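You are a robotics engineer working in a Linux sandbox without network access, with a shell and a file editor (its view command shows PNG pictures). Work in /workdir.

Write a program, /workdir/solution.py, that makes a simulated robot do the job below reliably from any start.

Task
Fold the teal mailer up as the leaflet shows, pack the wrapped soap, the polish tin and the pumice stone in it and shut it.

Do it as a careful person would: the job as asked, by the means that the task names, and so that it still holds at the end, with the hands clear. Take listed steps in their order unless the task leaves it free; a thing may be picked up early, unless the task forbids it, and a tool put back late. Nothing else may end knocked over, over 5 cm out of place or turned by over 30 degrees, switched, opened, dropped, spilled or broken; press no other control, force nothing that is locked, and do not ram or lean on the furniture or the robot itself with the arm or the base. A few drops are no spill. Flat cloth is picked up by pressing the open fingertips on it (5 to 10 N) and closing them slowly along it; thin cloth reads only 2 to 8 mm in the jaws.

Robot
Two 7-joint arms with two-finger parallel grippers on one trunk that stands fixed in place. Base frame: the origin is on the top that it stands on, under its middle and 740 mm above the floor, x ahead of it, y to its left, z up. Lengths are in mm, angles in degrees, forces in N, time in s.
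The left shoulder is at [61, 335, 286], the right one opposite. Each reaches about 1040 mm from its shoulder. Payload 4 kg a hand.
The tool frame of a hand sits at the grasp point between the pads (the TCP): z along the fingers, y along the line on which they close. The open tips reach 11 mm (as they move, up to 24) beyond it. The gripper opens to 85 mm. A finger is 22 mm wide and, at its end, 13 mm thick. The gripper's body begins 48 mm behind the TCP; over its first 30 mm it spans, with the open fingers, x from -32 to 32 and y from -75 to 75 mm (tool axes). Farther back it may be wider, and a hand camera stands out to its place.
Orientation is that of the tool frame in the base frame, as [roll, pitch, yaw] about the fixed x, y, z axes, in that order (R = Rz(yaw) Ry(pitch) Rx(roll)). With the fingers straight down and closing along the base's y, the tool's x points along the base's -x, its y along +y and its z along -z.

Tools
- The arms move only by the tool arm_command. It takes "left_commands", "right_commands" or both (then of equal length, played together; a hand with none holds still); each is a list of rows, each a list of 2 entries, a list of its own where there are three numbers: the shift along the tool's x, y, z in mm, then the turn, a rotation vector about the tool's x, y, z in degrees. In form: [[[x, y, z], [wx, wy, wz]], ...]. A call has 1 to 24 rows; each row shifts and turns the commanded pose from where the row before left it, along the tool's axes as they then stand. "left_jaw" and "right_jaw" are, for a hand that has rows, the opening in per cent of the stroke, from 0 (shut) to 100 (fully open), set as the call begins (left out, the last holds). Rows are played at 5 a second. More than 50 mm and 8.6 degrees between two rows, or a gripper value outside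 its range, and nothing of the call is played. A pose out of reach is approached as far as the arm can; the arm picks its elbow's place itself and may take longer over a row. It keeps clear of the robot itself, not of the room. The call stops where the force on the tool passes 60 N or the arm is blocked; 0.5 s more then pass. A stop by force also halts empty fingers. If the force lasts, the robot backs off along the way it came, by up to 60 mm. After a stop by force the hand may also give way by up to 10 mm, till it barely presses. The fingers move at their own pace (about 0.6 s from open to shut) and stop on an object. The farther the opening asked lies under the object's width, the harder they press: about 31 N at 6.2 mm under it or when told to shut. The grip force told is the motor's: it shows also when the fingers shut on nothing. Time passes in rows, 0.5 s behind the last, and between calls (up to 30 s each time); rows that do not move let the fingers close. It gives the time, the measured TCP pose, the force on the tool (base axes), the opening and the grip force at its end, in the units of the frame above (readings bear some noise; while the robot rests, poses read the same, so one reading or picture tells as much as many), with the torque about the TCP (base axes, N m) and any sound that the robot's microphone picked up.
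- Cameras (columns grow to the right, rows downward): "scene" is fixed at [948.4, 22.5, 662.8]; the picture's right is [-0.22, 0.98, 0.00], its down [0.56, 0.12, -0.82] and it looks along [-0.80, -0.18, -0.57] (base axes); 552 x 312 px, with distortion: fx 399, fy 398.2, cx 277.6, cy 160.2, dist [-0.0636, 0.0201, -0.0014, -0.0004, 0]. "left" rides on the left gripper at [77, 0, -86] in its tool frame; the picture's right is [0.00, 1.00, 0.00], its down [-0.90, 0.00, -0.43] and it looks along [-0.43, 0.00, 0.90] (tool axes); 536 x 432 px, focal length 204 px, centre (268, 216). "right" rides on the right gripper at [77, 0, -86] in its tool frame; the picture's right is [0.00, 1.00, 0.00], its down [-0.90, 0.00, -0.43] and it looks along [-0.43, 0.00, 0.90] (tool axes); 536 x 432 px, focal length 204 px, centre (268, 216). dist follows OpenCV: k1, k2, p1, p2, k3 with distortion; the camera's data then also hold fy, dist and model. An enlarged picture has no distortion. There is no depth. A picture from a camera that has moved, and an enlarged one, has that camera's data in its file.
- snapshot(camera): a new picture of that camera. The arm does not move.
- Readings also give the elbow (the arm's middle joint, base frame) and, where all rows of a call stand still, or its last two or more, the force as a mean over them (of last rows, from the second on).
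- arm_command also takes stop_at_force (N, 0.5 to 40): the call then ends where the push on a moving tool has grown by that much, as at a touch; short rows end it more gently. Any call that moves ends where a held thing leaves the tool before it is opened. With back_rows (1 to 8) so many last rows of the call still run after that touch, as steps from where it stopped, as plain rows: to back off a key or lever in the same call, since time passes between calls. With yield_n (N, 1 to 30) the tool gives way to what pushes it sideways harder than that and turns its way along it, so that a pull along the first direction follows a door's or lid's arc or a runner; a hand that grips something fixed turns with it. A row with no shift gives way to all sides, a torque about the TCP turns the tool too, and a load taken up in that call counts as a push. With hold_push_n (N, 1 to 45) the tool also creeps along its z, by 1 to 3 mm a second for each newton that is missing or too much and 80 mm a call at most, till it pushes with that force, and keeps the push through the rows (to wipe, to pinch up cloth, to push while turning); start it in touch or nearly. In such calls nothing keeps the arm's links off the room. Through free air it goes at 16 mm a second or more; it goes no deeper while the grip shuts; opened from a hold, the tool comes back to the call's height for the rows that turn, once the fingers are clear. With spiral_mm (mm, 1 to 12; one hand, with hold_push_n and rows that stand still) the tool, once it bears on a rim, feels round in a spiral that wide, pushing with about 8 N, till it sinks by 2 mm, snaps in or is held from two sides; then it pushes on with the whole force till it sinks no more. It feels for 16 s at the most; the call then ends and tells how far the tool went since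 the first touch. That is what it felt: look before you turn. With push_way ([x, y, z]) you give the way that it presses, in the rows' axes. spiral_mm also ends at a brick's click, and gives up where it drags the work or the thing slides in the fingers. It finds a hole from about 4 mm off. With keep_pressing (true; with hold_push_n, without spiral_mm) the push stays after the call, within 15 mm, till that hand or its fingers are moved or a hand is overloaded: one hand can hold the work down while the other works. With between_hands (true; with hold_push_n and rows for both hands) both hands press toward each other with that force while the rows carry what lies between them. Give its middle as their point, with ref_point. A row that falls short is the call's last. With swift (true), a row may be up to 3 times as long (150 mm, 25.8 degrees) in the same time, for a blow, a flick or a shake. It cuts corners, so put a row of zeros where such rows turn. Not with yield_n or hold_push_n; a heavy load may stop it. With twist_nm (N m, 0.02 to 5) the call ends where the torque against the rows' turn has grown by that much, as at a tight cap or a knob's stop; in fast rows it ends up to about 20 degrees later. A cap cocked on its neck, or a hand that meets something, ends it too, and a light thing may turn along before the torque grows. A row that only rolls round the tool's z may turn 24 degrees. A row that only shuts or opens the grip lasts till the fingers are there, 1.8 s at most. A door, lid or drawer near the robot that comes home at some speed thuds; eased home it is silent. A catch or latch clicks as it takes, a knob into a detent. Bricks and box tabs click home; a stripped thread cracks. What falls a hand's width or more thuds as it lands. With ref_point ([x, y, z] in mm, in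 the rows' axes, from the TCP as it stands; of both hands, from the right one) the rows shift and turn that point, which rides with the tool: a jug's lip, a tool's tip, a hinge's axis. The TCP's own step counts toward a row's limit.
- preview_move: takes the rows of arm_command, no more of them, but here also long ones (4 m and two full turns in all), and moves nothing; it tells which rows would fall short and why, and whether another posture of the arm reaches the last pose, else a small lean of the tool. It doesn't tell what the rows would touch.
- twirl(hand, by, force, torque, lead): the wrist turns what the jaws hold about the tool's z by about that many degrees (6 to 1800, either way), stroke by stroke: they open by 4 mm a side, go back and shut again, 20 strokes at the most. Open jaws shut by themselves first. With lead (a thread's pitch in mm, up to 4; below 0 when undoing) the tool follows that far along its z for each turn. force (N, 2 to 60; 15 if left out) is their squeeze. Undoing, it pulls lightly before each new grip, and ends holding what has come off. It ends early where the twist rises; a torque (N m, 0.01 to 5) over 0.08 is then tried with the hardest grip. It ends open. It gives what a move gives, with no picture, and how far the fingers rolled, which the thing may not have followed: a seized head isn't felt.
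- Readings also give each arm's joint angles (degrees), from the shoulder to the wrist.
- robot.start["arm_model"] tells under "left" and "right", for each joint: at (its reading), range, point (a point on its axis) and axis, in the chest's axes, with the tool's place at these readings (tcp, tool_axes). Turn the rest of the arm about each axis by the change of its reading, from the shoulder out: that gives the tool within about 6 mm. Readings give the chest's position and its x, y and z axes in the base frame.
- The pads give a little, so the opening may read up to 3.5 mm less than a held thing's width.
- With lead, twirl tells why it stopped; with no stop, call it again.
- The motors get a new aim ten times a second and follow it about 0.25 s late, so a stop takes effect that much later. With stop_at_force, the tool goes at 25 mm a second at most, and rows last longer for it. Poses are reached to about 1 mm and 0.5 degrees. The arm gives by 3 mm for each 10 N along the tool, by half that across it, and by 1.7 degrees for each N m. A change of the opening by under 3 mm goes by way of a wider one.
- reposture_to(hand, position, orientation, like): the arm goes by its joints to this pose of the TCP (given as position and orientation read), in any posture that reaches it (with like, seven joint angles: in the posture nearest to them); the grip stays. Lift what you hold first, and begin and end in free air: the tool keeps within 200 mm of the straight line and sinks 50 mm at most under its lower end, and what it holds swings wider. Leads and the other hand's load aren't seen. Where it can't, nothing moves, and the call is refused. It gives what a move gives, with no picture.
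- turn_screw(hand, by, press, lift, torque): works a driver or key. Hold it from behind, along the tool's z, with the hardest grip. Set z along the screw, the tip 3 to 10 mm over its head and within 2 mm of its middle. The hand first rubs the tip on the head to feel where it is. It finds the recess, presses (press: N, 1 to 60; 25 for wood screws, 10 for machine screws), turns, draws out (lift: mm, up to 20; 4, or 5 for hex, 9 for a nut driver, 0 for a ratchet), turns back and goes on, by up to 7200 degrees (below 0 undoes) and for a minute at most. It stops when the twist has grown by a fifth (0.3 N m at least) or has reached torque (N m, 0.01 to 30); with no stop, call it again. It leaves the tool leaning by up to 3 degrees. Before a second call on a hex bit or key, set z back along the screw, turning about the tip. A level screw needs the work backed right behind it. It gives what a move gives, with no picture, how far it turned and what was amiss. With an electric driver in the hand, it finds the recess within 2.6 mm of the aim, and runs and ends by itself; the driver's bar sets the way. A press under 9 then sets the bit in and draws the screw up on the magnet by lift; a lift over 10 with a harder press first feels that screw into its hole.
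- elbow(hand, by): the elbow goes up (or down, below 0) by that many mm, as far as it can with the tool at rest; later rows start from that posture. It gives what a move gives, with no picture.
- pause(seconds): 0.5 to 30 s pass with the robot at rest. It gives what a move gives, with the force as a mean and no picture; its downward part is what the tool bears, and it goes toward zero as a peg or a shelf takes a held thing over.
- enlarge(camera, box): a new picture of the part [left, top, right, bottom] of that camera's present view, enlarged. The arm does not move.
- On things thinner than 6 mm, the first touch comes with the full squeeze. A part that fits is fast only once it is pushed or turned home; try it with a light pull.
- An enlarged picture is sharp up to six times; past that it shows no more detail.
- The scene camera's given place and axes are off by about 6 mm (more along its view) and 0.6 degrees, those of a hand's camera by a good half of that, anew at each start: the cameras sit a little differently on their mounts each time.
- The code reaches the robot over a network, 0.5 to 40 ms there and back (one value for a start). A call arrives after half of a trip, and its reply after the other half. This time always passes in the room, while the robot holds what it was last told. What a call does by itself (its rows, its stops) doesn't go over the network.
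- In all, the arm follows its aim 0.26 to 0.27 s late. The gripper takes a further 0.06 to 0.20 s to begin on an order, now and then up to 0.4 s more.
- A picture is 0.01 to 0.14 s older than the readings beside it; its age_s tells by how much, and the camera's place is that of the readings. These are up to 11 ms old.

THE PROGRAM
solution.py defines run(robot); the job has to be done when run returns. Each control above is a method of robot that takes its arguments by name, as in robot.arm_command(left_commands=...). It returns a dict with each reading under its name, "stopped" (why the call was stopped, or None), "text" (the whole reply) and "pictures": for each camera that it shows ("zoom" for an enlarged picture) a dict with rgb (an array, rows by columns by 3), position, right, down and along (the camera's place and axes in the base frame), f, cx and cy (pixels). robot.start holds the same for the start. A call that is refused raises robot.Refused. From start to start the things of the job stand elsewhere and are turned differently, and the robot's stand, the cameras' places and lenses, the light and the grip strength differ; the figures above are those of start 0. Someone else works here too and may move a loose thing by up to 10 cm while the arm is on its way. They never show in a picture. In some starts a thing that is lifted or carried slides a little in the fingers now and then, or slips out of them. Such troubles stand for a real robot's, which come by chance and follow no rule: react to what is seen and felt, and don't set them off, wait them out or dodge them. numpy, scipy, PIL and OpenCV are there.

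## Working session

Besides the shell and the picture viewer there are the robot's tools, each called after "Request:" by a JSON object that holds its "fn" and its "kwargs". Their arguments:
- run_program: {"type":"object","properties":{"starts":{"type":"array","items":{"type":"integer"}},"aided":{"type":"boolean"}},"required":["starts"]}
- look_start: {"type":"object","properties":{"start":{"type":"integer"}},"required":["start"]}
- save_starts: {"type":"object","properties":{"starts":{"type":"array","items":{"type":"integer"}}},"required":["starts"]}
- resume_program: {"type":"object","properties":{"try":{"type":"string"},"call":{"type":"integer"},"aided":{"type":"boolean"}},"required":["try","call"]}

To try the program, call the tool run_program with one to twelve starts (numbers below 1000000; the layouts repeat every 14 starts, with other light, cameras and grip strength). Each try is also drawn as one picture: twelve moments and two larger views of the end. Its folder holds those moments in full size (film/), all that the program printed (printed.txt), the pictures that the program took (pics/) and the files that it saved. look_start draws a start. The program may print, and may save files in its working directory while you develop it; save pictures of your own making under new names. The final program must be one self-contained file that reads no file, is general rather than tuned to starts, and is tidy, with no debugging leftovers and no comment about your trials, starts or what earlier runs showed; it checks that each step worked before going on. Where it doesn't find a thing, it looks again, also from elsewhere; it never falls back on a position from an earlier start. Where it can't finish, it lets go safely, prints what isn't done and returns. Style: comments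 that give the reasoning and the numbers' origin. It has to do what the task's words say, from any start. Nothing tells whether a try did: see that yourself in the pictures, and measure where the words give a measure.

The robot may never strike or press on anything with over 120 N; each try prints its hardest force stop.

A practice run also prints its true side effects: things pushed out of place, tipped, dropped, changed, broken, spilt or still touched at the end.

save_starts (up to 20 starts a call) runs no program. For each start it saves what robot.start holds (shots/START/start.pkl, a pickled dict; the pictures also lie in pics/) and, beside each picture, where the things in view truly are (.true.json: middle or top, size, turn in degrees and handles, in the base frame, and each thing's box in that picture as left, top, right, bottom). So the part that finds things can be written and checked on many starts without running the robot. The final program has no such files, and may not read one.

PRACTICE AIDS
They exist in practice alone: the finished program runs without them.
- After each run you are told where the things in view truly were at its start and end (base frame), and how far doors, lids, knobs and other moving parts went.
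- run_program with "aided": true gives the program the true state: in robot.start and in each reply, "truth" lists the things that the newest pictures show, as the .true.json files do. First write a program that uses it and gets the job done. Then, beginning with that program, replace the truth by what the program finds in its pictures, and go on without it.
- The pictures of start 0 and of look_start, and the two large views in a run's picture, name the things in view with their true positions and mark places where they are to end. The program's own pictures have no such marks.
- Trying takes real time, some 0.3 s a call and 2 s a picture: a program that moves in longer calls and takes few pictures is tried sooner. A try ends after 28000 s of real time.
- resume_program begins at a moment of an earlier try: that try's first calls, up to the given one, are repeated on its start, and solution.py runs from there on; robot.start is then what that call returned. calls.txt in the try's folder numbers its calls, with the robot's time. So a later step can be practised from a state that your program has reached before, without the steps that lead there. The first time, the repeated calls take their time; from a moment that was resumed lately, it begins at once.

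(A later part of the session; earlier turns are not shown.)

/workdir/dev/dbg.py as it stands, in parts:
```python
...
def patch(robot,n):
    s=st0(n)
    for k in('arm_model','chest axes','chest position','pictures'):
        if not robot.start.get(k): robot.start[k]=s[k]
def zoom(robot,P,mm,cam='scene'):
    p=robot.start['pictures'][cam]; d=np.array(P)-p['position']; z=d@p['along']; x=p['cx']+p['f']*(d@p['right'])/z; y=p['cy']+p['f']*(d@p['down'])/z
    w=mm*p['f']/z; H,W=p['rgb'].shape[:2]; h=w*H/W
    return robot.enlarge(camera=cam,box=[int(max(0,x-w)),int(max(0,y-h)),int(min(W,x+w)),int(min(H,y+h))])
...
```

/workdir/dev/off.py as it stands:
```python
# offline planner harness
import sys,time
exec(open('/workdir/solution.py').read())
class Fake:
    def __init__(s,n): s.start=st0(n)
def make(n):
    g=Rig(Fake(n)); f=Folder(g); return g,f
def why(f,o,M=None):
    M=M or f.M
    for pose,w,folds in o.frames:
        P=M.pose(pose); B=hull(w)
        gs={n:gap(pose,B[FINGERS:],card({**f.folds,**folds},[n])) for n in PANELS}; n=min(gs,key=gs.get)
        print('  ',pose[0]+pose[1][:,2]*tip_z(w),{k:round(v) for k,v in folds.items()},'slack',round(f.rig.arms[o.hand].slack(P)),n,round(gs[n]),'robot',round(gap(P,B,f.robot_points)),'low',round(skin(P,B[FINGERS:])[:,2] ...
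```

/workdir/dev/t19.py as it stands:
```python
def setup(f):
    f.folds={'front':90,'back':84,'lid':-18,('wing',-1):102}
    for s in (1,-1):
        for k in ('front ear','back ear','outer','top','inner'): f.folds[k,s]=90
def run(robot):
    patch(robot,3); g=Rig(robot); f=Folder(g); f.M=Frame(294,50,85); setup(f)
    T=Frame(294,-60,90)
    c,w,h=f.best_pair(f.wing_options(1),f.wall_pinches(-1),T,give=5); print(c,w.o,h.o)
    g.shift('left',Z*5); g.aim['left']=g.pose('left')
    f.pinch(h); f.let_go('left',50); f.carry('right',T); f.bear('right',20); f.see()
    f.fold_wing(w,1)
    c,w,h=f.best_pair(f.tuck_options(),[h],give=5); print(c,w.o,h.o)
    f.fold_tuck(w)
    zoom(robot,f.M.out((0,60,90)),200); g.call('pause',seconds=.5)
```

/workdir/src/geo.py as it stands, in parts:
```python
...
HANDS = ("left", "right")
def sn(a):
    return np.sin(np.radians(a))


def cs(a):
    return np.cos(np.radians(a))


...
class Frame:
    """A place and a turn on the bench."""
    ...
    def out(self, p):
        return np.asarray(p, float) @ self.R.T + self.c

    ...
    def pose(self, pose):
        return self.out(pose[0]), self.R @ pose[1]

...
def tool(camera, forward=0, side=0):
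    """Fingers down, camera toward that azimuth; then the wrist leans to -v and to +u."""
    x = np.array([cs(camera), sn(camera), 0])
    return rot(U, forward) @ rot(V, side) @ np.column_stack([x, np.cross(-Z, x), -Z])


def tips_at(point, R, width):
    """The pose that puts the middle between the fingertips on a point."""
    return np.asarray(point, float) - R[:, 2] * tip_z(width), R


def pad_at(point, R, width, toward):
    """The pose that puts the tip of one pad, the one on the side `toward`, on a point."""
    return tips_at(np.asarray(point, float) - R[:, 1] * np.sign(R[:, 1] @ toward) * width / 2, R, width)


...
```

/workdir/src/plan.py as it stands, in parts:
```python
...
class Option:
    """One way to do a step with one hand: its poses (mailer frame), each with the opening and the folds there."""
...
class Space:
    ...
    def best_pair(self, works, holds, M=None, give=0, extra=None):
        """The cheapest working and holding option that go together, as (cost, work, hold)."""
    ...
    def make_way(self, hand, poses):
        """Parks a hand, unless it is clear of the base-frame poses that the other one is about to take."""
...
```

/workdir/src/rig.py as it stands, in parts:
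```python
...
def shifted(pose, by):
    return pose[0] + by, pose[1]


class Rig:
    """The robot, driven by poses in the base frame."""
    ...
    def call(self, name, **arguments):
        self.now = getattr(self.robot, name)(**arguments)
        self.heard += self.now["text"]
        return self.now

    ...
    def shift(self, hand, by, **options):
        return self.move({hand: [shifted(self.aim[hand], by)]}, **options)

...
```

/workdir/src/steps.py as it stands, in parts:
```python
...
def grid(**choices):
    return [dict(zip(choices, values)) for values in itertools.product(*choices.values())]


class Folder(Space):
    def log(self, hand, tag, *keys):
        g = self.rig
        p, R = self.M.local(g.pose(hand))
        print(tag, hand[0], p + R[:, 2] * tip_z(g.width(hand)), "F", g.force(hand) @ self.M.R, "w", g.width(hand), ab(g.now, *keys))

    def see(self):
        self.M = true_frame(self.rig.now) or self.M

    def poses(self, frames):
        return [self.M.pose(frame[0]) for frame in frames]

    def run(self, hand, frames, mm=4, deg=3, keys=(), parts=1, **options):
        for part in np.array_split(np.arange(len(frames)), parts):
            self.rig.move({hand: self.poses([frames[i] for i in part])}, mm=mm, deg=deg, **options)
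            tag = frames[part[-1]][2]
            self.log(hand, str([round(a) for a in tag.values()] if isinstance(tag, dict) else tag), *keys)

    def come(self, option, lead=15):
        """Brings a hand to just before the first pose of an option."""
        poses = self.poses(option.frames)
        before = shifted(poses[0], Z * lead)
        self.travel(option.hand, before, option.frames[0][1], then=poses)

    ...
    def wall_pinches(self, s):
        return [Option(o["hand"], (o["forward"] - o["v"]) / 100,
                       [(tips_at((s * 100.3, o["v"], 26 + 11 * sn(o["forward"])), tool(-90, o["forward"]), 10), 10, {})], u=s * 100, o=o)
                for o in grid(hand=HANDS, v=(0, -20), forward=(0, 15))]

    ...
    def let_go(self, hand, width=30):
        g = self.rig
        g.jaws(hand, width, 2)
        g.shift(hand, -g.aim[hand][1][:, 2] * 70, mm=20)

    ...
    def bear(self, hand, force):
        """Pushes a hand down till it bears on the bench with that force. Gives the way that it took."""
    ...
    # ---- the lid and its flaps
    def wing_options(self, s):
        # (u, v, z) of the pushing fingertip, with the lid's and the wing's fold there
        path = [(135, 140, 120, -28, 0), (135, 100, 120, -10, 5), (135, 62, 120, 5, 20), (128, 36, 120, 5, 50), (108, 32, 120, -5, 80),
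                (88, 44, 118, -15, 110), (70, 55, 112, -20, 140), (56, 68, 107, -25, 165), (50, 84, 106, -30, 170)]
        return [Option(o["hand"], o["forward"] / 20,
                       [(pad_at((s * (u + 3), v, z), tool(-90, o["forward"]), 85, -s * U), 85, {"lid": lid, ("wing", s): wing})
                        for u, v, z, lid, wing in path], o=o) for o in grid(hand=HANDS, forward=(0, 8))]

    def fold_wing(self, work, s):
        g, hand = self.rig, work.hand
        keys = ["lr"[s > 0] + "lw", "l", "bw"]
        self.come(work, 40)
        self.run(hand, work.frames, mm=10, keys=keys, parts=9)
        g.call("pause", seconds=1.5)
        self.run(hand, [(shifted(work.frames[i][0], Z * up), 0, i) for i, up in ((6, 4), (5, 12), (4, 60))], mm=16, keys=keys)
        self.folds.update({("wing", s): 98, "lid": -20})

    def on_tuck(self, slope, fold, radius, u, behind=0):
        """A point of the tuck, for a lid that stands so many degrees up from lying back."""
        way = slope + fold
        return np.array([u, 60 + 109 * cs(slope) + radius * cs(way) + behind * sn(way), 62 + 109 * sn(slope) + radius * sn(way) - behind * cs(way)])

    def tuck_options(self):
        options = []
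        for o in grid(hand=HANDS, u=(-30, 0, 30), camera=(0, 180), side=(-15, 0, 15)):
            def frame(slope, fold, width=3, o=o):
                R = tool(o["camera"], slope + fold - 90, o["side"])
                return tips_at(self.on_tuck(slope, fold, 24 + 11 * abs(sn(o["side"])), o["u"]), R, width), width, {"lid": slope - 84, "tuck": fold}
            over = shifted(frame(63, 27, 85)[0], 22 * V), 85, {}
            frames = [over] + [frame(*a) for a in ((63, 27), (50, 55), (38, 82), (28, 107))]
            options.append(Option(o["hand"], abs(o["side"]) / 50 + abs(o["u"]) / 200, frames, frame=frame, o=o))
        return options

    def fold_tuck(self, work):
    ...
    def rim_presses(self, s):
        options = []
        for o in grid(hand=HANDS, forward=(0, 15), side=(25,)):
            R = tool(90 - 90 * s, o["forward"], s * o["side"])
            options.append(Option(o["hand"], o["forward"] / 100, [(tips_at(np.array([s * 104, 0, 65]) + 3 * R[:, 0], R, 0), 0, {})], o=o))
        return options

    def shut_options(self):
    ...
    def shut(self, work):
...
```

Request:
{"fn": "resume_program", "kwargs": {"try": "runs/047_start3", "call": 242, "aided": true}}

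```text
start 3: the program ran to its end; ended at 494 s after 37 calls; force stops 0; side effects: set box left dust is still touched; set box left side is still touched; set box left inner is still touched; picture: runs/048_start3/film.png
truly, at the start (base frame, mm): teal mailer middle [266.0, -64.0, 2.0], turned 79.0 degrees; wrapped soap middle [292.0, 239.0, 9.0], turned -12.0 degrees; teal mailer inside top [263.0, -63.0, 3.0], turned 79.0 degrees; polish tin middle [206.0, 323.0, 9.0], turned -16.0 degrees; pumice stone middle [157.0, 201.0, 9.0], turned 19.0 degrees; teal mailer right front ear middle [375.0, 42.0, 2.0], turned to -0.0 degrees (shut 90.0, open 0.0); teal mailer front wall middle [352.0, -81.0, 2.0], turned to -0.0 degrees (shut 90.0, open 0.0); teal mailer right outer wall middle [292.0, 67.0, 2.0], turned to 0.0 degrees (shut 90.0, open 0.0); teal mailer right wall top middle [299.0, 100.0, 2.0], turned to 0.0 degrees (shut 90.0, open 0.0); teal mailer right inner wall middle [306.0, 133.0, 2.0], turned to 0.0 degrees (shut 90.0, open 0.0); teal mailer right back ear middle [207.0, 75.0, 2.0], turned to 0.0 degrees (shut 90.0, open 0.0); teal mailer back wall middle [181.0, -47.0, 2.0], turned to -0.0 degrees (shut 90.0, open 0.0); teal mailer left front ear middle [326.0, -203.0, 2.0], turned to -0.0 degrees (shut 90.0, open 0.0); terminal cap middle [295.0, 395.0, 13.0], turned 90.0 degrees; teal mailer left outer wall middle [240.0, -196.0, 2.0], turned to -0.0 degrees (shut 90.0, open 0.0); terminal cap middle [295.0, 450.0, 13.0], turned 90.0 degrees
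truly, at the end (base frame, mm): teal mailer middle [294.0, -60.0, 2.0], turned 90.0 degrees; wrapped soap middle [292.0, 239.0, 9.0], turned -12.0 degrees; teal mailer inside top [290.0, -60.0, 3.0], turned 90.0 degrees; polish tin middle [206.0, 323.0, 9.0], turned -16.0 degrees; pumice stone middle [157.0, 201.0, 9.0], turned 19.0 degrees; teal mailer left front ear middle [325.0, -160.0, 31.0], turned to 89.5 degrees (shut 90.0, open 0.0); teal mailer left inner wall middle [294.0, -157.0, 34.0], turned to 100.6 degrees (shut 90.0, open 0.0); teal mailer left outer wall middle [294.0, -163.0, 32.0], turned to 89.7 degrees (shut 90.0, open 0.0); teal mailer left wall top middle [294.0, -160.0, 63.0], turned to 79.7 degrees (shut 90.0, open 0.0); teal mailer left back ear middle [260.0, -160.0, 33.0], turned to 89.5 degrees (shut 90.0, open 0.0); teal mailer tuck flap middle [261.0, -60.0, 195.0], turned to 19.7 degrees (shut 90.0, open 0.0); teal mailer front wall middle [350.0, -59.0, 32.0], turned to 90.4 degrees (shut 90.0, open 0.0); teal mailer back wall middle [234.0, -60.0, 32.0], turned to 84.8 degrees (shut 90.0, open 0.0); teal mailer lid middle [240.0, -60.0, 117.0], turned to 13.8 degrees (shut 90.0, open 0.0); teal mailer right lid wing middle [260.0, 41.0, 114.0], turned to 66.5 degrees (shut 90.0, open 0.0); teal mailer right inner wall middle [293.0, 37.0, 32.0], turned to 86.3 degrees (shut 90.0, open 0.0)
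truly, parts that move: teal mailer right front ear turns from 90 (shut) to 0 (open) degrees: -0 at the start, -0 to -0 on the way, -0 at the end; teal mailer front wall turns from 90 (shut) to 0 (open) degrees: -0 at the start, -0 to 91 on the way, 90.4 at the end; teal mailer right outer wall turns from 90 (shut) to 0 (open) degrees: 0 at the start, 0 to 90.5 on the way, 89.6 at the end; teal mailer right wall top turns from 90 (shut) to 0 (open) degrees: 0 at the start, 0 to 93.3 on the way, 93 at the end; teal mailer right inner wall turns from 90 (shut) to 0 (open) degrees: 0 at the start, 0 to 99.6 on the way, 86.3 at the end; teal mailer right back ear turns from 90 (shut) to 0 (open) degrees: 0 at the start, 0 to 90.2 on the way, 89.5 at the end; teal mailer back wall turns from 90 (shut) to 0 (open) degrees: -0 at the start, -0 to 91.3 on the way, 84.8 at the end; teal mailer left front ear turns from 90 (shut) to 0 (open) degrees: -0 at the start, -0 to 90 on the way, 89.5 at the end
0.5109634398757971 {'hand': 'left', 'forward': 0} {'hand': 'right', 'v': -20, 'forward': 15}
pinch r [-100.5  -18.4   29. ] F [-0.3 -0.1 -0.6] w 9.4 M=[295.0, 50.0, 5.0],85.0,1 fw=90.9
carried r [-100.9  -19.1   28.5] F [ 0.4 -0.8 -1.6] w 9.4 M=[296.0, -61.0, 3.0],90.0,1 fw=90.9
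[-28, 0] l [180.8 139.1 120.5] F [-0.3 -0.2 -0.4] w 85.1 M=[296.0, -61.0, 2.0],90.0,0 rlw=None l=-18.1 bw=83.3
[-10, 5] l [180.8  99.8 120.2] F [-1.4  0.1 -0.4] w 85.2 M=[296.0, -61.0, 2.0],90.0,0 rlw=None l=-9.1 bw=83.3
[5, 20] l [180.3  61.6 120.4] F [0.4 2.  0.1] w 85.0 M=[297.0, -60.0, 2.0],90.0,0 rlw=None l=None bw=85.5
[5, 50] l [174.4  36.8 119.1] F [2.3 2.4 0.2] w 85.0 M=[299.0, -60.0, 3.0],89.0,1 rlw=None l=None bw=88.0
[-5, 80] l [156.6  33.  120.2] F [6.9 3.5 1. ] w 85.0 M=[299.0, -60.0, 4.0],89.0,2 rlw=None l=None bw=88.0
[-15, 110] l [140.6  42.8 119.5] F [18.8  0.8  9.8] w 84.4 M=[293.0, -66.0, 5.0],93.0,2 rlw=None l=None bw=88.0
[-20, 140] l [124.2  55.7 116. ] F [24.9  2.7 15.1] w 84.4 M=[281.0, -74.0, 6.0],99.0,3 rlw=None l=None bw=87.9
[-25, 165] l [111.9  69.2 113. ] F [26.1  5.7 18.4] w 84.4 M=[271.0, -81.0, 7.0],106.0,3 rlw=None l=None bw=87.8
[-30, 170] l [103.3  83.  110.9] F [20.9  2.6 16.3] w 83.4 M=[262.0, -83.0, 8.0],111.0,3 rlw=None l=35.0 bw=84.8
4 l [153.4  31.5 180.5] F [-0.6  0.7 -0.4] w 85.3 M=[295.0, -59.0, 2.0],90.0,0 rlw=None l=15.4 bw=84.8
0.8153149360543787 {'hand': 'left', 'u': 0, 'camera': 180, 'side': 15} {'hand': 'right', 'v': -20, 'forward': 15}
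[] l [  0.7 131.7 187.1] F [-0.1  0.8  0.6] w 85.1 M=[295.0, -59.0, 2.0],90.0,0 l=15.4 t=None tf=0.4 bw=84.8
[-21, 27] l [  0.1 109.4 186.6] F [-0.   0.8 -0.1] w 0.0 M=[295.0, -59.0, 2.0],90.0,0 l=15.4 t=None tf=0.4 bw=84.8
[-34, 55] l [ -0.4 122.8 172.8] F [-0.3 -0.   0.3] w 0.0 M=[295.0, -59.0, 2.0],90.0,0 l=15.4 t=None tf=0.4 bw=84.8
[-46, 82] l [  0.2 131.7 154. ] F [-0.5  0.7  0.7] w 0.0 M=[295.0, -59.0, 2.0],90.0,0 l=15.3 t=None tf=0.4 bw=84.8
[-56, 107] l [ -1.  135.3 133.7] F [0.8 0.7 0.6] w 0.0 M=[293.0, -60.0, 2.0],91.0,0 l=26.8 t=None tf=25.5 bw=84.6
[-24, 55] l [  0.6 102.2 181.7] F [ 0.1 -0.3 -0.2] w 0.0 M=[293.0, -60.0, 2.0],90.0,0 l=13.4 t=None tf=19.7 bw=84.8
tuck l [ 20.2  69.9 250.6] F [0.  0.  0.1] w 70.3 M=[294.0, -60.0, 2.0],90.0,0 l=13.8 t=None tf=19.7 bw=84.8
```

```bash
cd /workdir
python3 - <<'E'
s=open('src/steps.py').read()
a=s.index("    def wing_options"); b=s.index("    def on_tuck")
s=s[:a]+'''    def wing_options(self, s):
        options = []
        for o in grid(hand=HANDS, lean=(8, 15, 22)):
            def on_lid(u, along, off, slope):
                return np.array([s * u, 62 + along * cs(slope) - off * sn(slope), 62 + along * sn(slope) + off * cs(slope)])

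            def turned(angle, width=3, behind=0, o=o):
                R = tool(90 - s * (90 + angle), -o["lean"])
                point = on_lid(92 + 38 * cs(angle), 62, 38 * sn(angle) - behind, 90 - o["lean"])
                return tips_at(point, R, width), width, {"lid": 6 - o["lean"], ("wing", s): angle}

            def pushed(u, along, off, slope, lean, angle):
                return pad_at(on_lid(u, along, off + 11, slope), tool(-90, -lean), 40, s * U), 40, {"lid": slope - 84, ("wing", s): angle}
            around = turned(22, 75, 14 + (28 - o["lean"]) * 1.2)
            turns = [(*around[:2], {})] + [turned(a) for a in (22, 40, 60, 80, 98)]
            pushes = [pushed(90, 62, 24, 70, o["lean"], 95), pushed(70, 58, 20, 66, 5, 135), pushed(56, 50, 12, 60, 0, 160), pushed(49, 48, 4, 52, 0, 170)]
            options.append(Option(o["hand"], (22 - o["lean"]) / 30, turns + pushes, turns=turns, pushes=pushes, o=o))
        return options

    def fold_wing(self, work, s):
        g, hand = self.rig, work.hand
        keys = ["lr"[s > 0] + "lw", "l", "bw"]
        self.come(work, 45)
        self.run(hand, work.turns[:1], mm=15, keys=keys)
        self.run(hand, work.turns[1:2] * 2, mm=8, keys=keys, jaws={hand: 0})
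        self.run(hand, work.turns[2:], mm=8, deg=7, keys=keys, parts=2)
        self.run(hand, work.pushes, mm=7, deg=5, keys=keys, parts=4, jaws={hand: 40})
        g.call("pause", seconds=1.5)
        self.run(hand, [(shifted(work.pushes[2][0], self.M.R.T @ Z * up + (s * out, -ahead, 0)), 0, up) for out, ahead, up in ((5, 20, 10), (40, 45, 25), (55, 45, 80))], mm=16, keys=keys)
        self.folds.update({("wing", s): 98, "lid": -20})

'''+s[b:]
open('src/steps.py','w').write(s)
s=open('dev/t19.py').read()
s=s.replace("    c,w,h=f.best_pair(f.tuck_options()","    g.call('snapshot',camera='scene'); f.log('left','wing','rlw','l')\n    c,w,h=f.best_pair(f.tuck_options()")
open('dev/t19.py','w').write(s)
E
./mk dev/t19.py && cat > /tmp/o.py <<'E'
exec(open('dev/off.py').read()); g,f=make(3); setup(f)
for M in (Frame(294,-60,90),Frame(294,-30,80),Frame(310,-60,80)):
    f.M=M
    c,w,h=f.best_pair(f.wing_options(1),f.wall_pinches(-1),give=5); print(c,w and w.o,h and h.o)
    why(f,w or f.wing_options(1)[1])
E
python3 /tmp/o.py; head -8 runs/048_start3/printed.txt; sed -n 242,256p runs/048_start3/calls.txt
```

```text
built
1.7524971773880125 {'hand': 'left', 'lean': 8} {'hand': 'right', 'v': 0, 'forward': 15}
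   [127.2  94.2 120.1] {} slack 18 tuck -2 robot 84 low 154
   [127.2  56.5 125.4] {'lid': -2, ('wing', 1): 22} slack 26 tuck -2 robot 116 low 164
   [121.1  46.4 126.8] {'lid': -2, ('wing', 1): 40} slack 45 tuck -2 robot 147 low 166
   [111.  38. 128.] {'lid': -2, ('wing', 1): 60} slack 66 tuck 0 robot 50 low 168
   [ 98.6  33.6 128.6] {'lid': -2, ('wing', 1): 80} slack 86 tuck 1 robot 50 low 170
   [ 86.7  33.4 128.6] {'lid': -2, ('wing', 1): 98} slack 103 tuck -2 robot 50 low 170
   [ 70.   50.3 132.2] {'lid': -14, ('wing', 1): 95} slack 91 tuck 6 robot 50 low 174
   [ 50.   57.3 127.6] {'lid': -18, ('wing', 1): 135} slack 94 tuck 10 robot 50 low 170
   [ 36.   67.1 116.8] {'lid': -24, ('wing', 1): 160} slack 100 ('wing', 1) 20 robot 50 low 161
   [ 29.   79.7 109.1] {'lid': -32, ('wing', 1): 170} slack 98 ('wing', 1) 23 robot 130 low 153
1.5894979168931513 {'hand': 'left', 'lean': 8} {'hand': 'right', 'v': 0, 'forward': 15}
   [127.2  94.2 120.1] {} slack 29 tuck -2 robot 50 low 154
   [127.2  56.5 125.4] {'lid': -2, ('wing', 1): 22} slack 46 tuck -2 robot 50 low 164
   [121.1  46.4 126.8] {'lid': -2, ('wing', 1): 40} slack 65 tuck -2 robot 50 low 166
   [111.  38. 128.] {'lid': -2, ('wing', 1): 60} slack 80 tuck 0 robot 50 low 168
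   [ 98.6  33.6 128.6] {'lid': -2, ('wing', 1): 80} slack 91 tuck 1 robot 50 low 170
   [ 86.7  33.4 128.6] {'lid': -2, ('wing', 1): 98} slack 99 tuck -2 robot 50 low 170
   [ 70.   50.3 132.2] {'lid': -14, ('wing', 1): 95} slack 101 tuck 6 robot 50 low 174
   [ 50.   57.3 127.6] {'lid': -18, ('wing', 1): 135} slack 109 tuck 10 robot 50 low 170
   [ 36.   67.1 116.8] {'lid': -24, ('wing', 1): 160} slack 114 ('wing', 1) 20 robot 50 low 161
   [ 29.   79.7 109.1] {'lid': -32, ('wing', 1): 170} slack 112 ('wing', 1) 23 robot 131 low 153
1.5894979168931513 {'hand': 'left', 'lean': 8} {'hand': 'right', 'v': 0, 'forward': 15}
   [127.2  94.2 120.1] {} slack 38 tuck -2 robot 137 low 154
   [127.2  56.5 125.4] {'lid': -2, ('wing', 1): 22} slack 45 tuck -2 robot 50 low 164
   [121.1  46.4 126.8] {'lid': -2, ('wing', 1): 40} slack 64 tuck -2 robot 50 low 166
   [111.  38. 128.] {'lid': -2, ('wing', 1): 60} slack 84 tuck 0 robot 50 low 168
   [ 98.6  33.6 128.6] {'lid': -2, ('wing', 1): 80} slack 103 tuck 1 robot 50 low 170
   [ 86.7  33.4 128.6] {'lid': -2, ('wing', 1): 98} slack 120 tuck -2 robot 50 low 170
   [ 70.   50.3 132.2] {'lid': -14, ('wing', 1): 95} slack 108 tuck 6 robot 50 low 174
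   [ 50.   57.3 127.6] {'lid': -18, ('wing', 1): 135} slack 110 tuck 10 robot 50 low 170
   [ 36.   67.1 116.8] {'lid': -24, ('wing', 1): 160} slack 114 ('wing', 1) 20 robot 50 low 161
   [ 29.   79.7 109.1] {'lid': -32, ('wing', 1): 170} slack 112 ('wing', 1) 23 robot 50 low 153
0.5109634398757971 {'hand': 'left', 'forward': 0} {'hand': 'right', 'v': -20, 'forward': 15}
pinch r [-100.5  -18.4   29. ] F [-0.3 -0.1 -0.6] w 9.4 M=[295.0, 50.0, 5.0],85.0,1 fw=90.9
carried r [-100.9  -19.1   28.5] F [ 0.4 -0.8 -1.6] w 9.4 M=[296.0, -61.0, 3.0],90.0,1 fw=90.9
[-28, 0] l [180.8 139.1 120.5] F [-0.3 -0.2 -0.4] w 85.1 M=[296.0, -61.0, 2.0],90.0,0 rlw=None l=-18.1 bw=83.3
[-10, 5] l [180.8  99.8 120.2] F [-1.4  0.1 -0.4] w 85.2 M=[296.0, -61.0, 2.0],90.0,0 rlw=None l=-9.1 bw=83.3
[5, 20] l [180.3  61.6 120.4] F [0.4 2.  0.1] w 85.0 M=[297.0, -60.0, 2.0],90.0,0 rlw=None l=None bw=85.5
[5, 50] l [174.4  36.8 119.1] F [2.3 2.4 0.2] w 85.0 M=[299.0, -60.0, 3.0],89.0,1 rlw=None l=None bw=88.0
[-5, 80] l [156.6  33.  120.2] F [6.9 3.5 1. ] w 85.0 M=[299.0, -60.0, 4.0],89.0,2 rlw=None l=None bw=88.0
242 444.1 s arm_command
243 445.3 s arm_command
244 445.3 s preview_move
245 446.6 s arm_command
246 447.9 s arm_command
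247 450.1 s arm_command
248 451.8 s arm_command
249 453.2 s arm_command
250 456.1 s arm_command
251 456.8 s arm_command
252 457.6 s arm_command
253 458.3 s arm_command
254 458.4 s preview_move
255 460.4 s arm_command
256 461.7 s arm_command
```

```bash
cd /workdir && sed -i 's/on_lid(92 + 38 \* cs(angle), 62,/on_lid(92 + 38 * cs(angle), 68,/; s/pushed(90, 62, 24, 70/pushed(90, 65, 24, 70/' src/steps.py && cat > dev/t20.py <<'E'
def setup(f):
    f.folds={'front':90,'back':84,'lid':-18,('wing',-1):102}
    for s in (1,-1):
        for k in ('front ear','back ear','outer','top','inner'): f.folds[k,s]=90
def run(robot):
    patch(robot,3); g=Rig(robot); f=Folder(g); f.M=Frame(296,-61,90); setup(f)
    h=[o for o in f.wall_pinches(-1) if o.o=={'hand': 'right', 'v': -20, 'forward': 15}][0]
    c,w,h=f.best_pair(f.wing_options(1),[h],give=5); print(c,w.o,h.o)
    f.fold_wing(w,1)
    g.call('snapshot',camera='scene'); f.log('left','wing','rlw','l')
    c,w,h=f.best_pair(f.tuck_options(),[h],give=5); print(c,w.o,h.o)
    f.fold_tuck(w)
    zoom(robot,f.M.out((0,60,90)),200); g.call('pause',seconds=.5)
E
./mk dev/t20.py
```

```text
built
```

Request:
{"fn": "resume_program", "kwargs": {"try": "runs/048_start3", "call": 253, "aided": true}}

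```text
start 3: the program crashed; ended at 477 s after 13 calls; force stops 0; side effects: set box left side is still touched; set box left inner is still touched; picture: runs/049_start3/film.png
truly, at the start (base frame, mm): teal mailer middle [266.0, -64.0, 2.0], turned 79.0 degrees; wrapped soap middle [292.0, 239.0, 9.0], turned -12.0 degrees; teal mailer inside top [263.0, -63.0, 3.0], turned 79.0 degrees; polish tin middle [206.0, 323.0, 9.0], turned -16.0 degrees; pumice stone middle [157.0, 201.0, 9.0], turned 19.0 degrees; teal mailer right front ear middle [375.0, 42.0, 2.0], turned to -0.0 degrees (shut 90.0, open 0.0); teal mailer front wall middle [352.0, -81.0, 2.0], turned to -0.0 degrees (shut 90.0, open 0.0); teal mailer right outer wall middle [292.0, 67.0, 2.0], turned to 0.0 degrees (shut 90.0, open 0.0); teal mailer right wall top middle [299.0, 100.0, 2.0], turned to 0.0 degrees (shut 90.0, open 0.0); teal mailer right inner wall middle [306.0, 133.0, 2.0], turned to 0.0 degrees (shut 90.0, open 0.0); teal mailer right back ear middle [207.0, 75.0, 2.0], turned to 0.0 degrees (shut 90.0, open 0.0); teal mailer back wall middle [181.0, -47.0, 2.0], turned to -0.0 degrees (shut 90.0, open 0.0); teal mailer left front ear middle [326.0, -203.0, 2.0], turned to -0.0 degrees (shut 90.0, open 0.0); terminal cap middle [295.0, 395.0, 13.0], turned 90.0 degrees; teal mailer left outer wall middle [240.0, -196.0, 2.0], turned to -0.0 degrees (shut 90.0, open 0.0); terminal cap middle [295.0, 450.0, 13.0], turned 90.0 degrees
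truly, at the end (base frame, mm): teal mailer middle [296.0, -60.0, 2.0], turned 90.0 degrees; wrapped soap middle [292.0, 239.0, 9.0], turned -12.0 degrees; teal mailer inside top [292.0, -60.0, 3.0], turned 90.0 degrees; polish tin middle [206.0, 323.0, 9.0], turned -16.0 degrees; pumice stone middle [157.0, 201.0, 9.0], turned 19.0 degrees; teal mailer left front ear middle [328.0, -160.0, 30.0], turned to 89.5 degrees (shut 90.0, open 0.0); teal mailer left wall top middle [297.0, -160.0, 63.0], turned to 79.7 degrees (shut 90.0, open 0.0); teal mailer left inner wall middle [297.0, -157.0, 34.0], turned to 100.7 degrees (shut 90.0, open 0.0); teal mailer left outer wall middle [297.0, -163.0, 32.0], turned to 89.8 degrees (shut 90.0, open 0.0); teal mailer left back ear middle [262.0, -160.0, 33.0], turned to 89.5 degrees (shut 90.0, open 0.0); teal mailer front wall middle [352.0, -60.0, 32.0], turned to 90.9 degrees (shut 90.0, open 0.0); teal mailer right lid wing middle [229.0, 29.0, 122.0], turned to 96.5 degrees (shut 90.0, open 0.0); teal mailer back wall middle [236.0, -60.0, 32.0], turned to 83.3 degrees (shut 90.0, open 0.0); teal mailer tuck flap middle [175.0, -61.0, 186.0], turned to 0.2 degrees (shut 90.0, open 0.0); teal mailer lid middle [210.0, -60.0, 112.0], turned to -18.1 degrees (shut 90.0, open 0.0); teal mailer right wall top middle [296.0, 40.0, 64.0], turned to 79.9 degrees (shut 90.0, open 0.0)
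truly, parts that move: teal mailer right front ear turns from 90 (shut) to 0 (open) degrees: -0 at the start, -0 to 89.6 on the way, 89.5 at the end; teal mailer front wall turns from 90 (shut) to 0 (open) degrees: -0 at the start, -0 to 90.9 on the way, 90.9 at the end; teal mailer right outer wall turns from 90 (shut) to 0 (open) degrees: 0 at the start, 0 to 90 on the way, 89.6 at the end; teal mailer right wall top turns from 90 (shut) to 0 (open) degrees: 0 at the start, 0 to 80.8 on the way, 79.9 at the end; teal mailer right inner wall turns from 90 (shut) to 0 (open) degrees: 0 at the start, 0 to 99.6 on the way, 99.3 at the end; teal mailer right back ear turns from 90 (shut) to 0 (open) degrees: 0 at the start, 0 to 89.6 on the way, 89.5 at the end; teal mailer back wall turns from 90 (shut) to 0 (open) degrees: -0 at the start, -0 to 84 on the way, 83.3 at the end; teal mailer left front ear turns from 90 (shut) to 0 (open) degrees: -0 at the start, -0 to 89.5 on the way, 89.5 at the end
1.354212539475632 {'hand': 'left', 'lean': 8} {'hand': 'right', 'v': -20, 'forward': 15}
[] l [127.4  95.1 126.1] F [ 0.5 -0.5  1.3] w 75.1 M=[296.0, -61.0, 2.0],90.0,0 rlw=-0.2 l=-18.1 bw=83.3
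[-2, 22] l [125.5  57.  131.4] F [-3.9  1.  -2.2] w 3.0 M=[299.0, -58.0, 4.0],89.0,1 rlw=20.0 l=-2.8 bw=83.3
[-2, 60] l [110.5  40.  133.6] F [-0.5  1.9 -1.7] w 3.0 M=[299.0, -58.0, 4.0],89.0,1 rlw=58.2 l=-2.9 bw=None
[-2, 98] l [ 87.6  35.5 134.1] F [ 1.9  2.5 -1.6] w 3.0 M=[299.0, -59.0, 4.0],89.0,1 rlw=96.9 l=-4.1 bw=None
[-14, 95] l [ 70.3  51.5 135.9] F [ 2.4 -0.2  0. ] w 40.3 M=[297.0, -60.0, 2.0],90.0,0 rlw=97.1 l=-15.8 bw=None
[-18, 135] l [ 49.   57.  128.2] F [1.3 0.7 1. ] w 40.3 M=[297.0, -60.0, 2.0],90.0,0 rlw=139.9 l=-17.9 bw=84.0
[-24, 160] l [ 35.4  68.3 117.4] F [ 0.6 -1.1  1.7] w 40.1 M=[297.0, -60.0, 2.0],90.0,0 rlw=163.6 l=-22.9 bw=84.0
[-32, 170] l [ 28.2  80.  109.8] F [ 0.6 -1.1 -0.2] w 40.1 M=[296.0, -60.0, 2.0],90.0,0 rlw=172.0 l=-31.1 bw=83.3
80 l [ 90.2  21.2 197.5] F [-1.1  0.2 -0.7] w 40.1 M=[296.0, -60.0, 2.0],90.0,0 rlw=96.5 l=-18.1 bw=83.3
Traceback (most recent call last):
  File "solution.py", line 995, in run
    g.call('snapshot',camera='scene'); f.log('left','wing','rlw','l')
                                       ~~~~~^^^^^^^^^^^^^^^^^^^^^^^^^
  File "solution.py", line 588, in log
    p, R = self.M.local(g.pose(hand))
                        ~~~~~~^^^^^^
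  File "solution.py", line 292, in pose
    turn = Rotation.from_euler("xyz", self.now[hand + "_orientation"], degrees=True)
                                      ~~~~~~~~^^^^^^^^^^^^^^^^^^^^^^^
KeyError: 'left_orientation'
```

```bash
cd /workdir && sed -i 's/        self.now = getattr(self.robot, name)(\*\*arguments)/        self.now = {**self.now, **getattr(self.robot, name)(**arguments)}/' src/rig.py && cat > dev/t21.py <<'E'
def setup(f):
    f.folds={'front':90,'back':84,'lid':-18,('wing',-1):102,('wing',1):97}
    for s in (1,-1):
        for k in ('front ear','back ear','outer','top','inner'): f.folds[k,s]=90
def run(robot):
    patch(robot,3); g=Rig(robot); f=Folder(g); f.M=Frame(296,-61,90); setup(f)
    h=[o for o in f.wall_pinches(-1) if o.o=={'hand': 'right', 'v': -20, 'forward': 15}][0]
    c,w,h=f.best_pair(f.tuck_options(),[h],give=5); print(c,w.o,h.o)
    f.fold_tuck(w)
    zoom(robot,f.M.out((0,60,90)),200); g.call('pause',seconds=.5)
E
./mk dev/t21.py; tail -3 runs/049_start3/calls.txt
```

```text
built
264 474.7 s pause
265 477.3 s arm_command
266 477.3 s snapshot
```

Request:
{"fn": "resume_program", "kwargs": {"try": "runs/049_start3", "call": 265, "aided": true}}

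```text
start 3: the program ran to its end; ended at 496 s after 13 calls; force stops 0; side effects: set box left side is still touched; set box left inner is still touched; picture: runs/050_start3/film.png
truly, at the start (base frame, mm): teal mailer middle [266.0, -64.0, 2.0], turned 79.0 degrees; wrapped soap middle [292.0, 239.0, 9.0], turned -12.0 degrees; teal mailer inside top [263.0, -63.0, 3.0], turned 79.0 degrees; polish tin middle [206.0, 323.0, 9.0], turned -16.0 degrees; pumice stone middle [157.0, 201.0, 9.0], turned 19.0 degrees; teal mailer right front ear middle [375.0, 42.0, 2.0], turned to -0.0 degrees (shut 90.0, open 0.0); teal mailer front wall middle [352.0, -81.0, 2.0], turned to -0.0 degrees (shut 90.0, open 0.0); teal mailer right outer wall middle [292.0, 67.0, 2.0], turned to 0.0 degrees (shut 90.0, open 0.0); teal mailer right wall top middle [299.0, 100.0, 2.0], turned to 0.0 degrees (shut 90.0, open 0.0); teal mailer right inner wall middle [306.0, 133.0, 2.0], turned to 0.0 degrees (shut 90.0, open 0.0); teal mailer right back ear middle [207.0, 75.0, 2.0], turned to 0.0 degrees (shut 90.0, open 0.0); teal mailer back wall middle [181.0, -47.0, 2.0], turned to -0.0 degrees (shut 90.0, open 0.0); teal mailer left front ear middle [326.0, -203.0, 2.0], turned to -0.0 degrees (shut 90.0, open 0.0); terminal cap middle [295.0, 395.0, 13.0], turned 90.0 degrees; teal mailer left outer wall middle [240.0, -196.0, 2.0], turned to -0.0 degrees (shut 90.0, open 0.0); terminal cap middle [295.0, 450.0, 13.0], turned 90.0 degrees
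truly, at the end (base frame, mm): teal mailer middle [297.0, -59.0, 2.0], turned 90.0 degrees; wrapped soap middle [292.0, 239.0, 9.0], turned -12.0 degrees; teal mailer inside top [293.0, -59.0, 3.0], turned 90.0 degrees; polish tin middle [206.0, 323.0, 9.0], turned -16.0 degrees; pumice stone middle [157.0, 201.0, 9.0], turned 19.0 degrees; teal mailer left front ear middle [328.0, -160.0, 30.0], turned to 89.5 degrees (shut 90.0, open 0.0); teal mailer left wall top middle [297.0, -160.0, 63.0], turned to 79.7 degrees (shut 90.0, open 0.0); teal mailer left inner wall middle [297.0, -156.0, 34.0], turned to 100.6 degrees (shut 90.0, open 0.0); teal mailer left outer wall middle [297.0, -163.0, 32.0], turned to 89.7 degrees (shut 90.0, open 0.0); teal mailer tuck flap middle [193.0, -59.0, 184.0], turned to 52.8 degrees (shut 90.0, open 0.0); teal mailer front wall middle [353.0, -60.0, 32.0], turned to 90.8 degrees (shut 90.0, open 0.0); teal mailer back wall middle [237.0, -59.0, 32.0], turned to 83.3 degrees (shut 90.0, open 0.0); teal mailer lid middle [207.0, -59.0, 111.0], turned to -21.3 degrees (shut 90.0, open 0.0); teal mailer right lid wing middle [227.0, 30.0, 122.0], turned to 96.5 degrees (shut 90.0, open 0.0); teal mailer right inner wall middle [297.0, 37.0, 34.0], turned to 99.3 degrees (shut 90.0, open 0.0); teal mailer right wall top middle [297.0, 41.0, 63.0], turned to 79.9 degrees (shut 90.0, open 0.0)
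truly, parts that move: teal mailer right front ear turns from 90 (shut) to 0 (open) degrees: -0 at the start, -0 to -0 on the way, -0 at the end; teal mailer front wall turns from 90 (shut) to 0 (open) degrees: -0 at the start, -0 to 90.9 on the way, 90.8 at the end; teal mailer right outer wall turns from 90 (shut) to 0 (open) degrees: 0 at the start, 0 to 89.6 on the way, 89.6 at the end; teal mailer right wall top turns from 90 (shut) to 0 (open) degrees: 0 at the start, 0 to 79.9 on the way, 79.9 at the end; teal mailer right inner wall turns from 90 (shut) to 0 (open) degrees: 0 at the start, 0 to 99.3 on the way, 99.3 at the end; teal mailer right back ear turns from 90 (shut) to 0 (open) degrees: 0 at the start, 0 to 89.7 on the way, 89.7 at the end; teal mailer back wall turns from 90 (shut) to 0 (open) degrees: -0 at the start, -0 to 84 on the way, 83.3 at the end; teal mailer left front ear turns from 90 (shut) to 0 (open) degrees: -0 at the start, -0 to 89.9 on the way, 89.5 at the end
0.8153149360543787 {'hand': 'left', 'u': 0, 'camera': 180, 'side': 15} {'hand': 'right', 'v': -20, 'forward': 15}
[] l [ -0.  133.3 186. ] F [ 0.6 -0.5  1.6] w 85.1 M=[296.0, -60.0, 2.0],90.0,0 l=-18.1 t=None tf=0.2 bw=83.3
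[-21, 27] l [ -0.7 107.6 185.5] F [-2.9 -2.9 -3.7] w 3.2 M=[296.0, -60.0, 2.0],90.0,0 l=-16.4 t=None tf=21.6 bw=83.2
[-34, 55] l [ -1.1 122.7 173. ] F [-0.4 -1.6  2.7] w 3.2 M=[296.0, -60.0, 2.0],90.0,0 l=-28.9 t=None tf=49.1 bw=83.2
[-46, 82] l [ -0.9 134.1 155.4] F [-1.3 -0.3  3.9] w 3.2 M=[296.0, -60.0, 2.0],90.0,0 l=-41.0 t=None tf=76.9 bw=83.1
[-56, 107] l [ -0.6 140.8 135.3] F [0.2 1.4 4.4] w 2.7 M=[296.0, -60.0, 2.0],90.0,0 l=-51.7 t=None tf=103.8 bw=83.1
[-24, 55] l [  0.4 104.1 179.8] F [-3.1 -0.9 -2. ] w 2.7 M=[297.0, -59.0, 2.0],90.0,0 l=-21.1 t=None tf=52.6 bw=83.3
tuck l [ 20.6  72.4 249.5] F [0.2 0.1 0.3] w 70.1 M=[297.0, -59.0, 2.0],90.0,0 l=-21.3 t=None tf=52.8 bw=83.3
```

```bash
cd /workdir && cat > dev/t22.py <<'E'
def setup(f):
    f.folds={'front':90,'back':84,'lid':-21,('wing',-1):102,('wing',1):97,'tuck':53}
    for s in (1,-1):
        for k in ('front ear','back ear','outer','top','inner'): f.folds[k,s]=90
def run(robot):
    patch(robot,3); g=Rig(robot); f=Folder(g); f.M=Frame(297,-59,90); setup(f)
    c,w,h=f.best_pair(f.shut_options(),f.rim_presses(1),give=5); print(c,w.o,h.o)
    g.shift('right',Z*5); g.aim['right']=g.pose('right'); f.let_go('right',30); f.see()
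    f.make_way('right',f.poses(h.frames))
    f.come(h,20); f.run(h.hand,h.frames,mm=5); f.log(h.hand,'rim'); f.bear(h.hand,30); f.log(h.hand,'rim','rwt','riw'); f.see()
    f.shut(w)
    zoom(robot,f.M.out((0,0,60)),200); g.call('pause',seconds=.5)
E
./mk dev/t22.py; tail -3 runs/050_start3/calls.txt
```

```text
built
276 495.2 s arm_command
277 495.2 s enlarge
278 496.3 s pause
```

Request:
{"fn": "resume_program", "kwargs": {"try": "runs/050_start3", "call": 278, "aided": true}}

```text
start 3: the program ran to its end; ended at 542 s after 32 calls; force stops 0; side effects: set box flap is still touched; set box right side is still touched; set box right roll is still touched; picture: runs/051_start3/film.png
truly, at the start (base frame, mm): teal mailer middle [266.0, -64.0, 2.0], turned 79.0 degrees; wrapped soap middle [292.0, 239.0, 9.0], turned -12.0 degrees; teal mailer inside top [263.0, -63.0, 3.0], turned 79.0 degrees; polish tin middle [206.0, 323.0, 9.0], turned -16.0 degrees; pumice stone middle [157.0, 201.0, 9.0], turned 19.0 degrees; teal mailer right front ear middle [375.0, 42.0, 2.0], turned to -0.0 degrees (shut 90.0, open 0.0); teal mailer front wall middle [352.0, -81.0, 2.0], turned to -0.0 degrees (shut 90.0, open 0.0); teal mailer right outer wall middle [292.0, 67.0, 2.0], turned to 0.0 degrees (shut 90.0, open 0.0); teal mailer right wall top middle [299.0, 100.0, 2.0], turned to 0.0 degrees (shut 90.0, open 0.0); teal mailer right inner wall middle [306.0, 133.0, 2.0], turned to 0.0 degrees (shut 90.0, open 0.0); teal mailer right back ear middle [207.0, 75.0, 2.0], turned to 0.0 degrees (shut 90.0, open 0.0); teal mailer back wall middle [181.0, -47.0, 2.0], turned to -0.0 degrees (shut 90.0, open 0.0); teal mailer left front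 ear middle [326.0, -203.0, 2.0], turned to -0.0 degrees (shut 90.0, open 0.0); terminal cap middle [295.0, 395.0, 13.0], turned 90.0 degrees; teal mailer left outer wall middle [240.0, -196.0, 2.0], turned to -0.0 degrees (shut 90.0, open 0.0); terminal cap middle [295.0, 450.0, 13.0], turned 90.0 degrees
truly, at the end (base frame, mm): teal mailer middle [296.0, -62.0, 2.0], turned 90.0 degrees; wrapped soap middle [292.0, 239.0, 9.0], turned -12.0 degrees; teal mailer inside top [292.0, -62.0, 3.0], turned 90.0 degrees; polish tin middle [206.0, 323.0, 9.0], turned -16.0 degrees; pumice stone middle [157.0, 201.0, 9.0], turned 19.0 degrees; teal mailer right wall top middle [296.0, 37.0, 63.0], turned to 80.0 degrees (shut 90.0, open 0.0); teal mailer right lid wing middle [298.0, 27.0, 79.0], turned to 96.3 degrees (shut 90.0, open 0.0); teal mailer tuck flap middle [353.0, -62.0, 122.0], turned to 51.8 degrees (shut 90.0, open 0.0); teal mailer right outer wall middle [296.0, 41.0, 32.0], turned to 90.4 degrees (shut 90.0, open 0.0); teal mailer right inner wall middle [296.0, 34.0, 34.0], turned to 99.2 degrees (shut 90.0, open 0.0); teal mailer right back ear middle [265.0, 38.0, 31.0], turned to 90.9 degrees (shut 90.0, open 0.0); teal mailer lid middle [283.0, -62.0, 96.0], turned to 52.3 degrees (shut 90.0, open 0.0); teal mailer left lid wing middle [297.0, -150.0, 79.0], turned to 101.6 degrees (shut 90.0, open 0.0); teal mailer front wall middle [352.0, -62.0, 32.0], turned to 90.7 degrees (shut 90.0, open 0.0); teal mailer left wall top middle [295.0, -162.0, 63.0], turned to 79.1 degrees (shut 90.0, open 0.0); teal mailer left front ear middle [327.0, -162.0, 30.0], turned to 89.5 degrees (shut 90.0, open 0.0)
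truly, parts that move: teal mailer right front ear turns from 90 (shut) to 0 (open) degrees: -0 at the start, -0 to -0 on the way, -0 at the end; teal mailer front wall turns from 90 (shut) to 0 (open) degrees: -0 at the start, -0 to 90.9 on the way, 90.7 at the end; teal mailer right outer wall turns from 90 (shut) to 0 (open) degrees: 0 at the start, 0 to 90.4 on the way, 90.4 at the end; teal mailer right wall top turns from 90 (shut) to 0 (open) degrees: 0 at the start, 0 to 80 on the way, 80 at the end; teal mailer right inner wall turns from 90 (shut) to 0 (open) degrees: 0 at the start, 0 to 99.3 on the way, 99.2 at the end; teal mailer right back ear turns from 90 (shut) to 0 (open) degrees: 0 at the start, 0 to 91 on the way, 90.9 at the end; teal mailer back wall turns from 90 (shut) to 0 (open) degrees: -0 at the start, -0 to 83.5 on the way, 83.5 at the end; teal mailer left front ear turns from 90 (shut) to 0 (open) degrees: -0 at the start, -0 to 89.5 on the way, 89.5 at the end
],90.0,0 
rim l [106.4   0.5  61. ] F [ 6.1  2.5 29.6] w 0.2 M=[295.0, -61.0, 2.0],90.0,0 rwt=80.0 riw=99.2
[] r [-30.7 155.2 186.1] F [-0.3  0.2 -0.1] w 50.5 M=[296.0, -61.0, 2.0],90.0,0 l=-21.3 t=None tf=52.8 bw=83.4 fw=90.8 llw=101.7 rlw=96.4
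[-28, 58] r [-31.1 130.  187.4] F [0.1 1.2 0.2] w 50.5 M=[296.0, -61.0, 2.0],90.0,0 l=-17.2 t=None tf=54.1 bw=83.4 fw=90.8 llw=101.7 rlw=96.4
[-8, 75] r [-30.3  78.3 188. ] F [ 0.6  0.4 -0.3] w 50.5 M=[296.0, -61.0, 2.0],90.0,0 l=3.5 t=None tf=62.4 bw=83.4 fw=90.8 llw=101.7 rlw=96.4
[7, 95] r [-30.6  43.9 169.3] F [ 2.4 -0.3  3.6] w 50.9 M=[296.0, -62.0, 2.0],90.0,0 l=19.1 t=None tf=80.4 bw=83.5 fw=90.8 llw=101.7 rlw=96.4
[22, 108] r [-30.9  20.8 150.4] F [-0.5 -0.8  5.2] w 50.9 M=[296.0, -62.0, 2.0],90.0,0 l=33.2 t=None tf=92.3 bw=83.5 fw=90.8 llw=101.7 rlw=96.4
[42, 112] r [-30.8  -3.5 122. ] F [ 0.1 -3.   4.3] w 51.0 M=[296.0, -62.0, 2.0],90.0,0 l=52.3 t=None tf=95.4 bw=None fw=90.8 llw=101.7 rlw=96.4
[60, 112] r [-30.8 -17.   94.3] F [-0.2 -4.   5.5] w 51.0 M=[296.0, -62.0, 2.0],90.0,0 l=68.8 t=None tf=96.5 bw=None fw=90.8 llw=101.7 rlw=96.4
[69, 110] r [-30.4 -21.5  87.5] F [-1.1  0.5 16. ] w 54.5 M=[296.0, -62.0, 2.0],90.0,0 l=68.6 t=None tf=95.1 bw=None fw=90.8 llw=101.7 rlw=96.4
[75, 95] r [-30.8 -41.1  78.2] F [-0.3  1.5  2.5] w 62.1 M=[296.0, -62.0, 2.0],90.0,0 l=75.1 t=None tf=57.1 bw=None fw=90.8 llw=101.6 rlw=96.4
[83, 95] r [-30.8 -43.7  71.4] F [1.  0.  1.4] w 61.4 M=[296.0, -62.0, 2.0],90.0,0 l=82.6 t=None tf=57.0 bw=None fw=90.8 llw=101.6 rlw=96.4
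[90, 95] r [-30.7 -44.3  66.6] F [-0.3  0.7  6.2] w 62.6 M=[296.0, -62.0, 2.0],90.0,0 l=87.0 t=None tf=48.1 bw=None fw=90.8 llw=101.6 rlw=96.4
bear r [-30.7 -44.3  66.6] F [-0.3  0.7  6.2] w 62.6 M=[296.0, -62.0, 2.0],90.0,0 l=87.0 t=None tf=48.1 bw=None fw=90.8 llw=101.6 rlw=96.4
bear r [-30.9 -44.6  65.7] F [0.4 0.8 9.4] w 62.8 M=[296.0, -62.0, 2.0],90.0,0 l=86.9 t=None tf=46.2 bw=None fw=90.8 llw=101.6 rlw=96.4
[]
up r [-30.9 -43.8  75.9] F [-0.2  1.7  1.1] w 61.6 M=[296.0, -62.0, 2.0],90.0,0 l=78.6 t=None tf=46.2 bw=None fw=90.8 llw=101.6 rlw=96.4
up r [-31.5 -44.5  90.8] F [-0.8 -0.1  0.6] w 61.6 M=[296.0, -62.0, 2.0],90.0,0 l=67.5 t=None tf=49.5 bw=None fw=90.7 llw=101.6 rlw=96.4
up r [-30.3 -45.2 105.9] F [ 0.7 -0.3 -0.2] w 61.6 M=[296.0, -62.0, 2.0],90.0,0 l=59.4 t=None tf=51.0 bw=None fw=90.7 llw=101.6 rlw=96.3
up r [-29.4 -44.3 120.5] F [-0.3 -0.   0.6] w 61.6 M=[296.0, -62.0, 2.0],90.0,0 l=52.3 t=None tf=51.8 bw=None fw=90.7 llw=101.6 rlw=96.3
```

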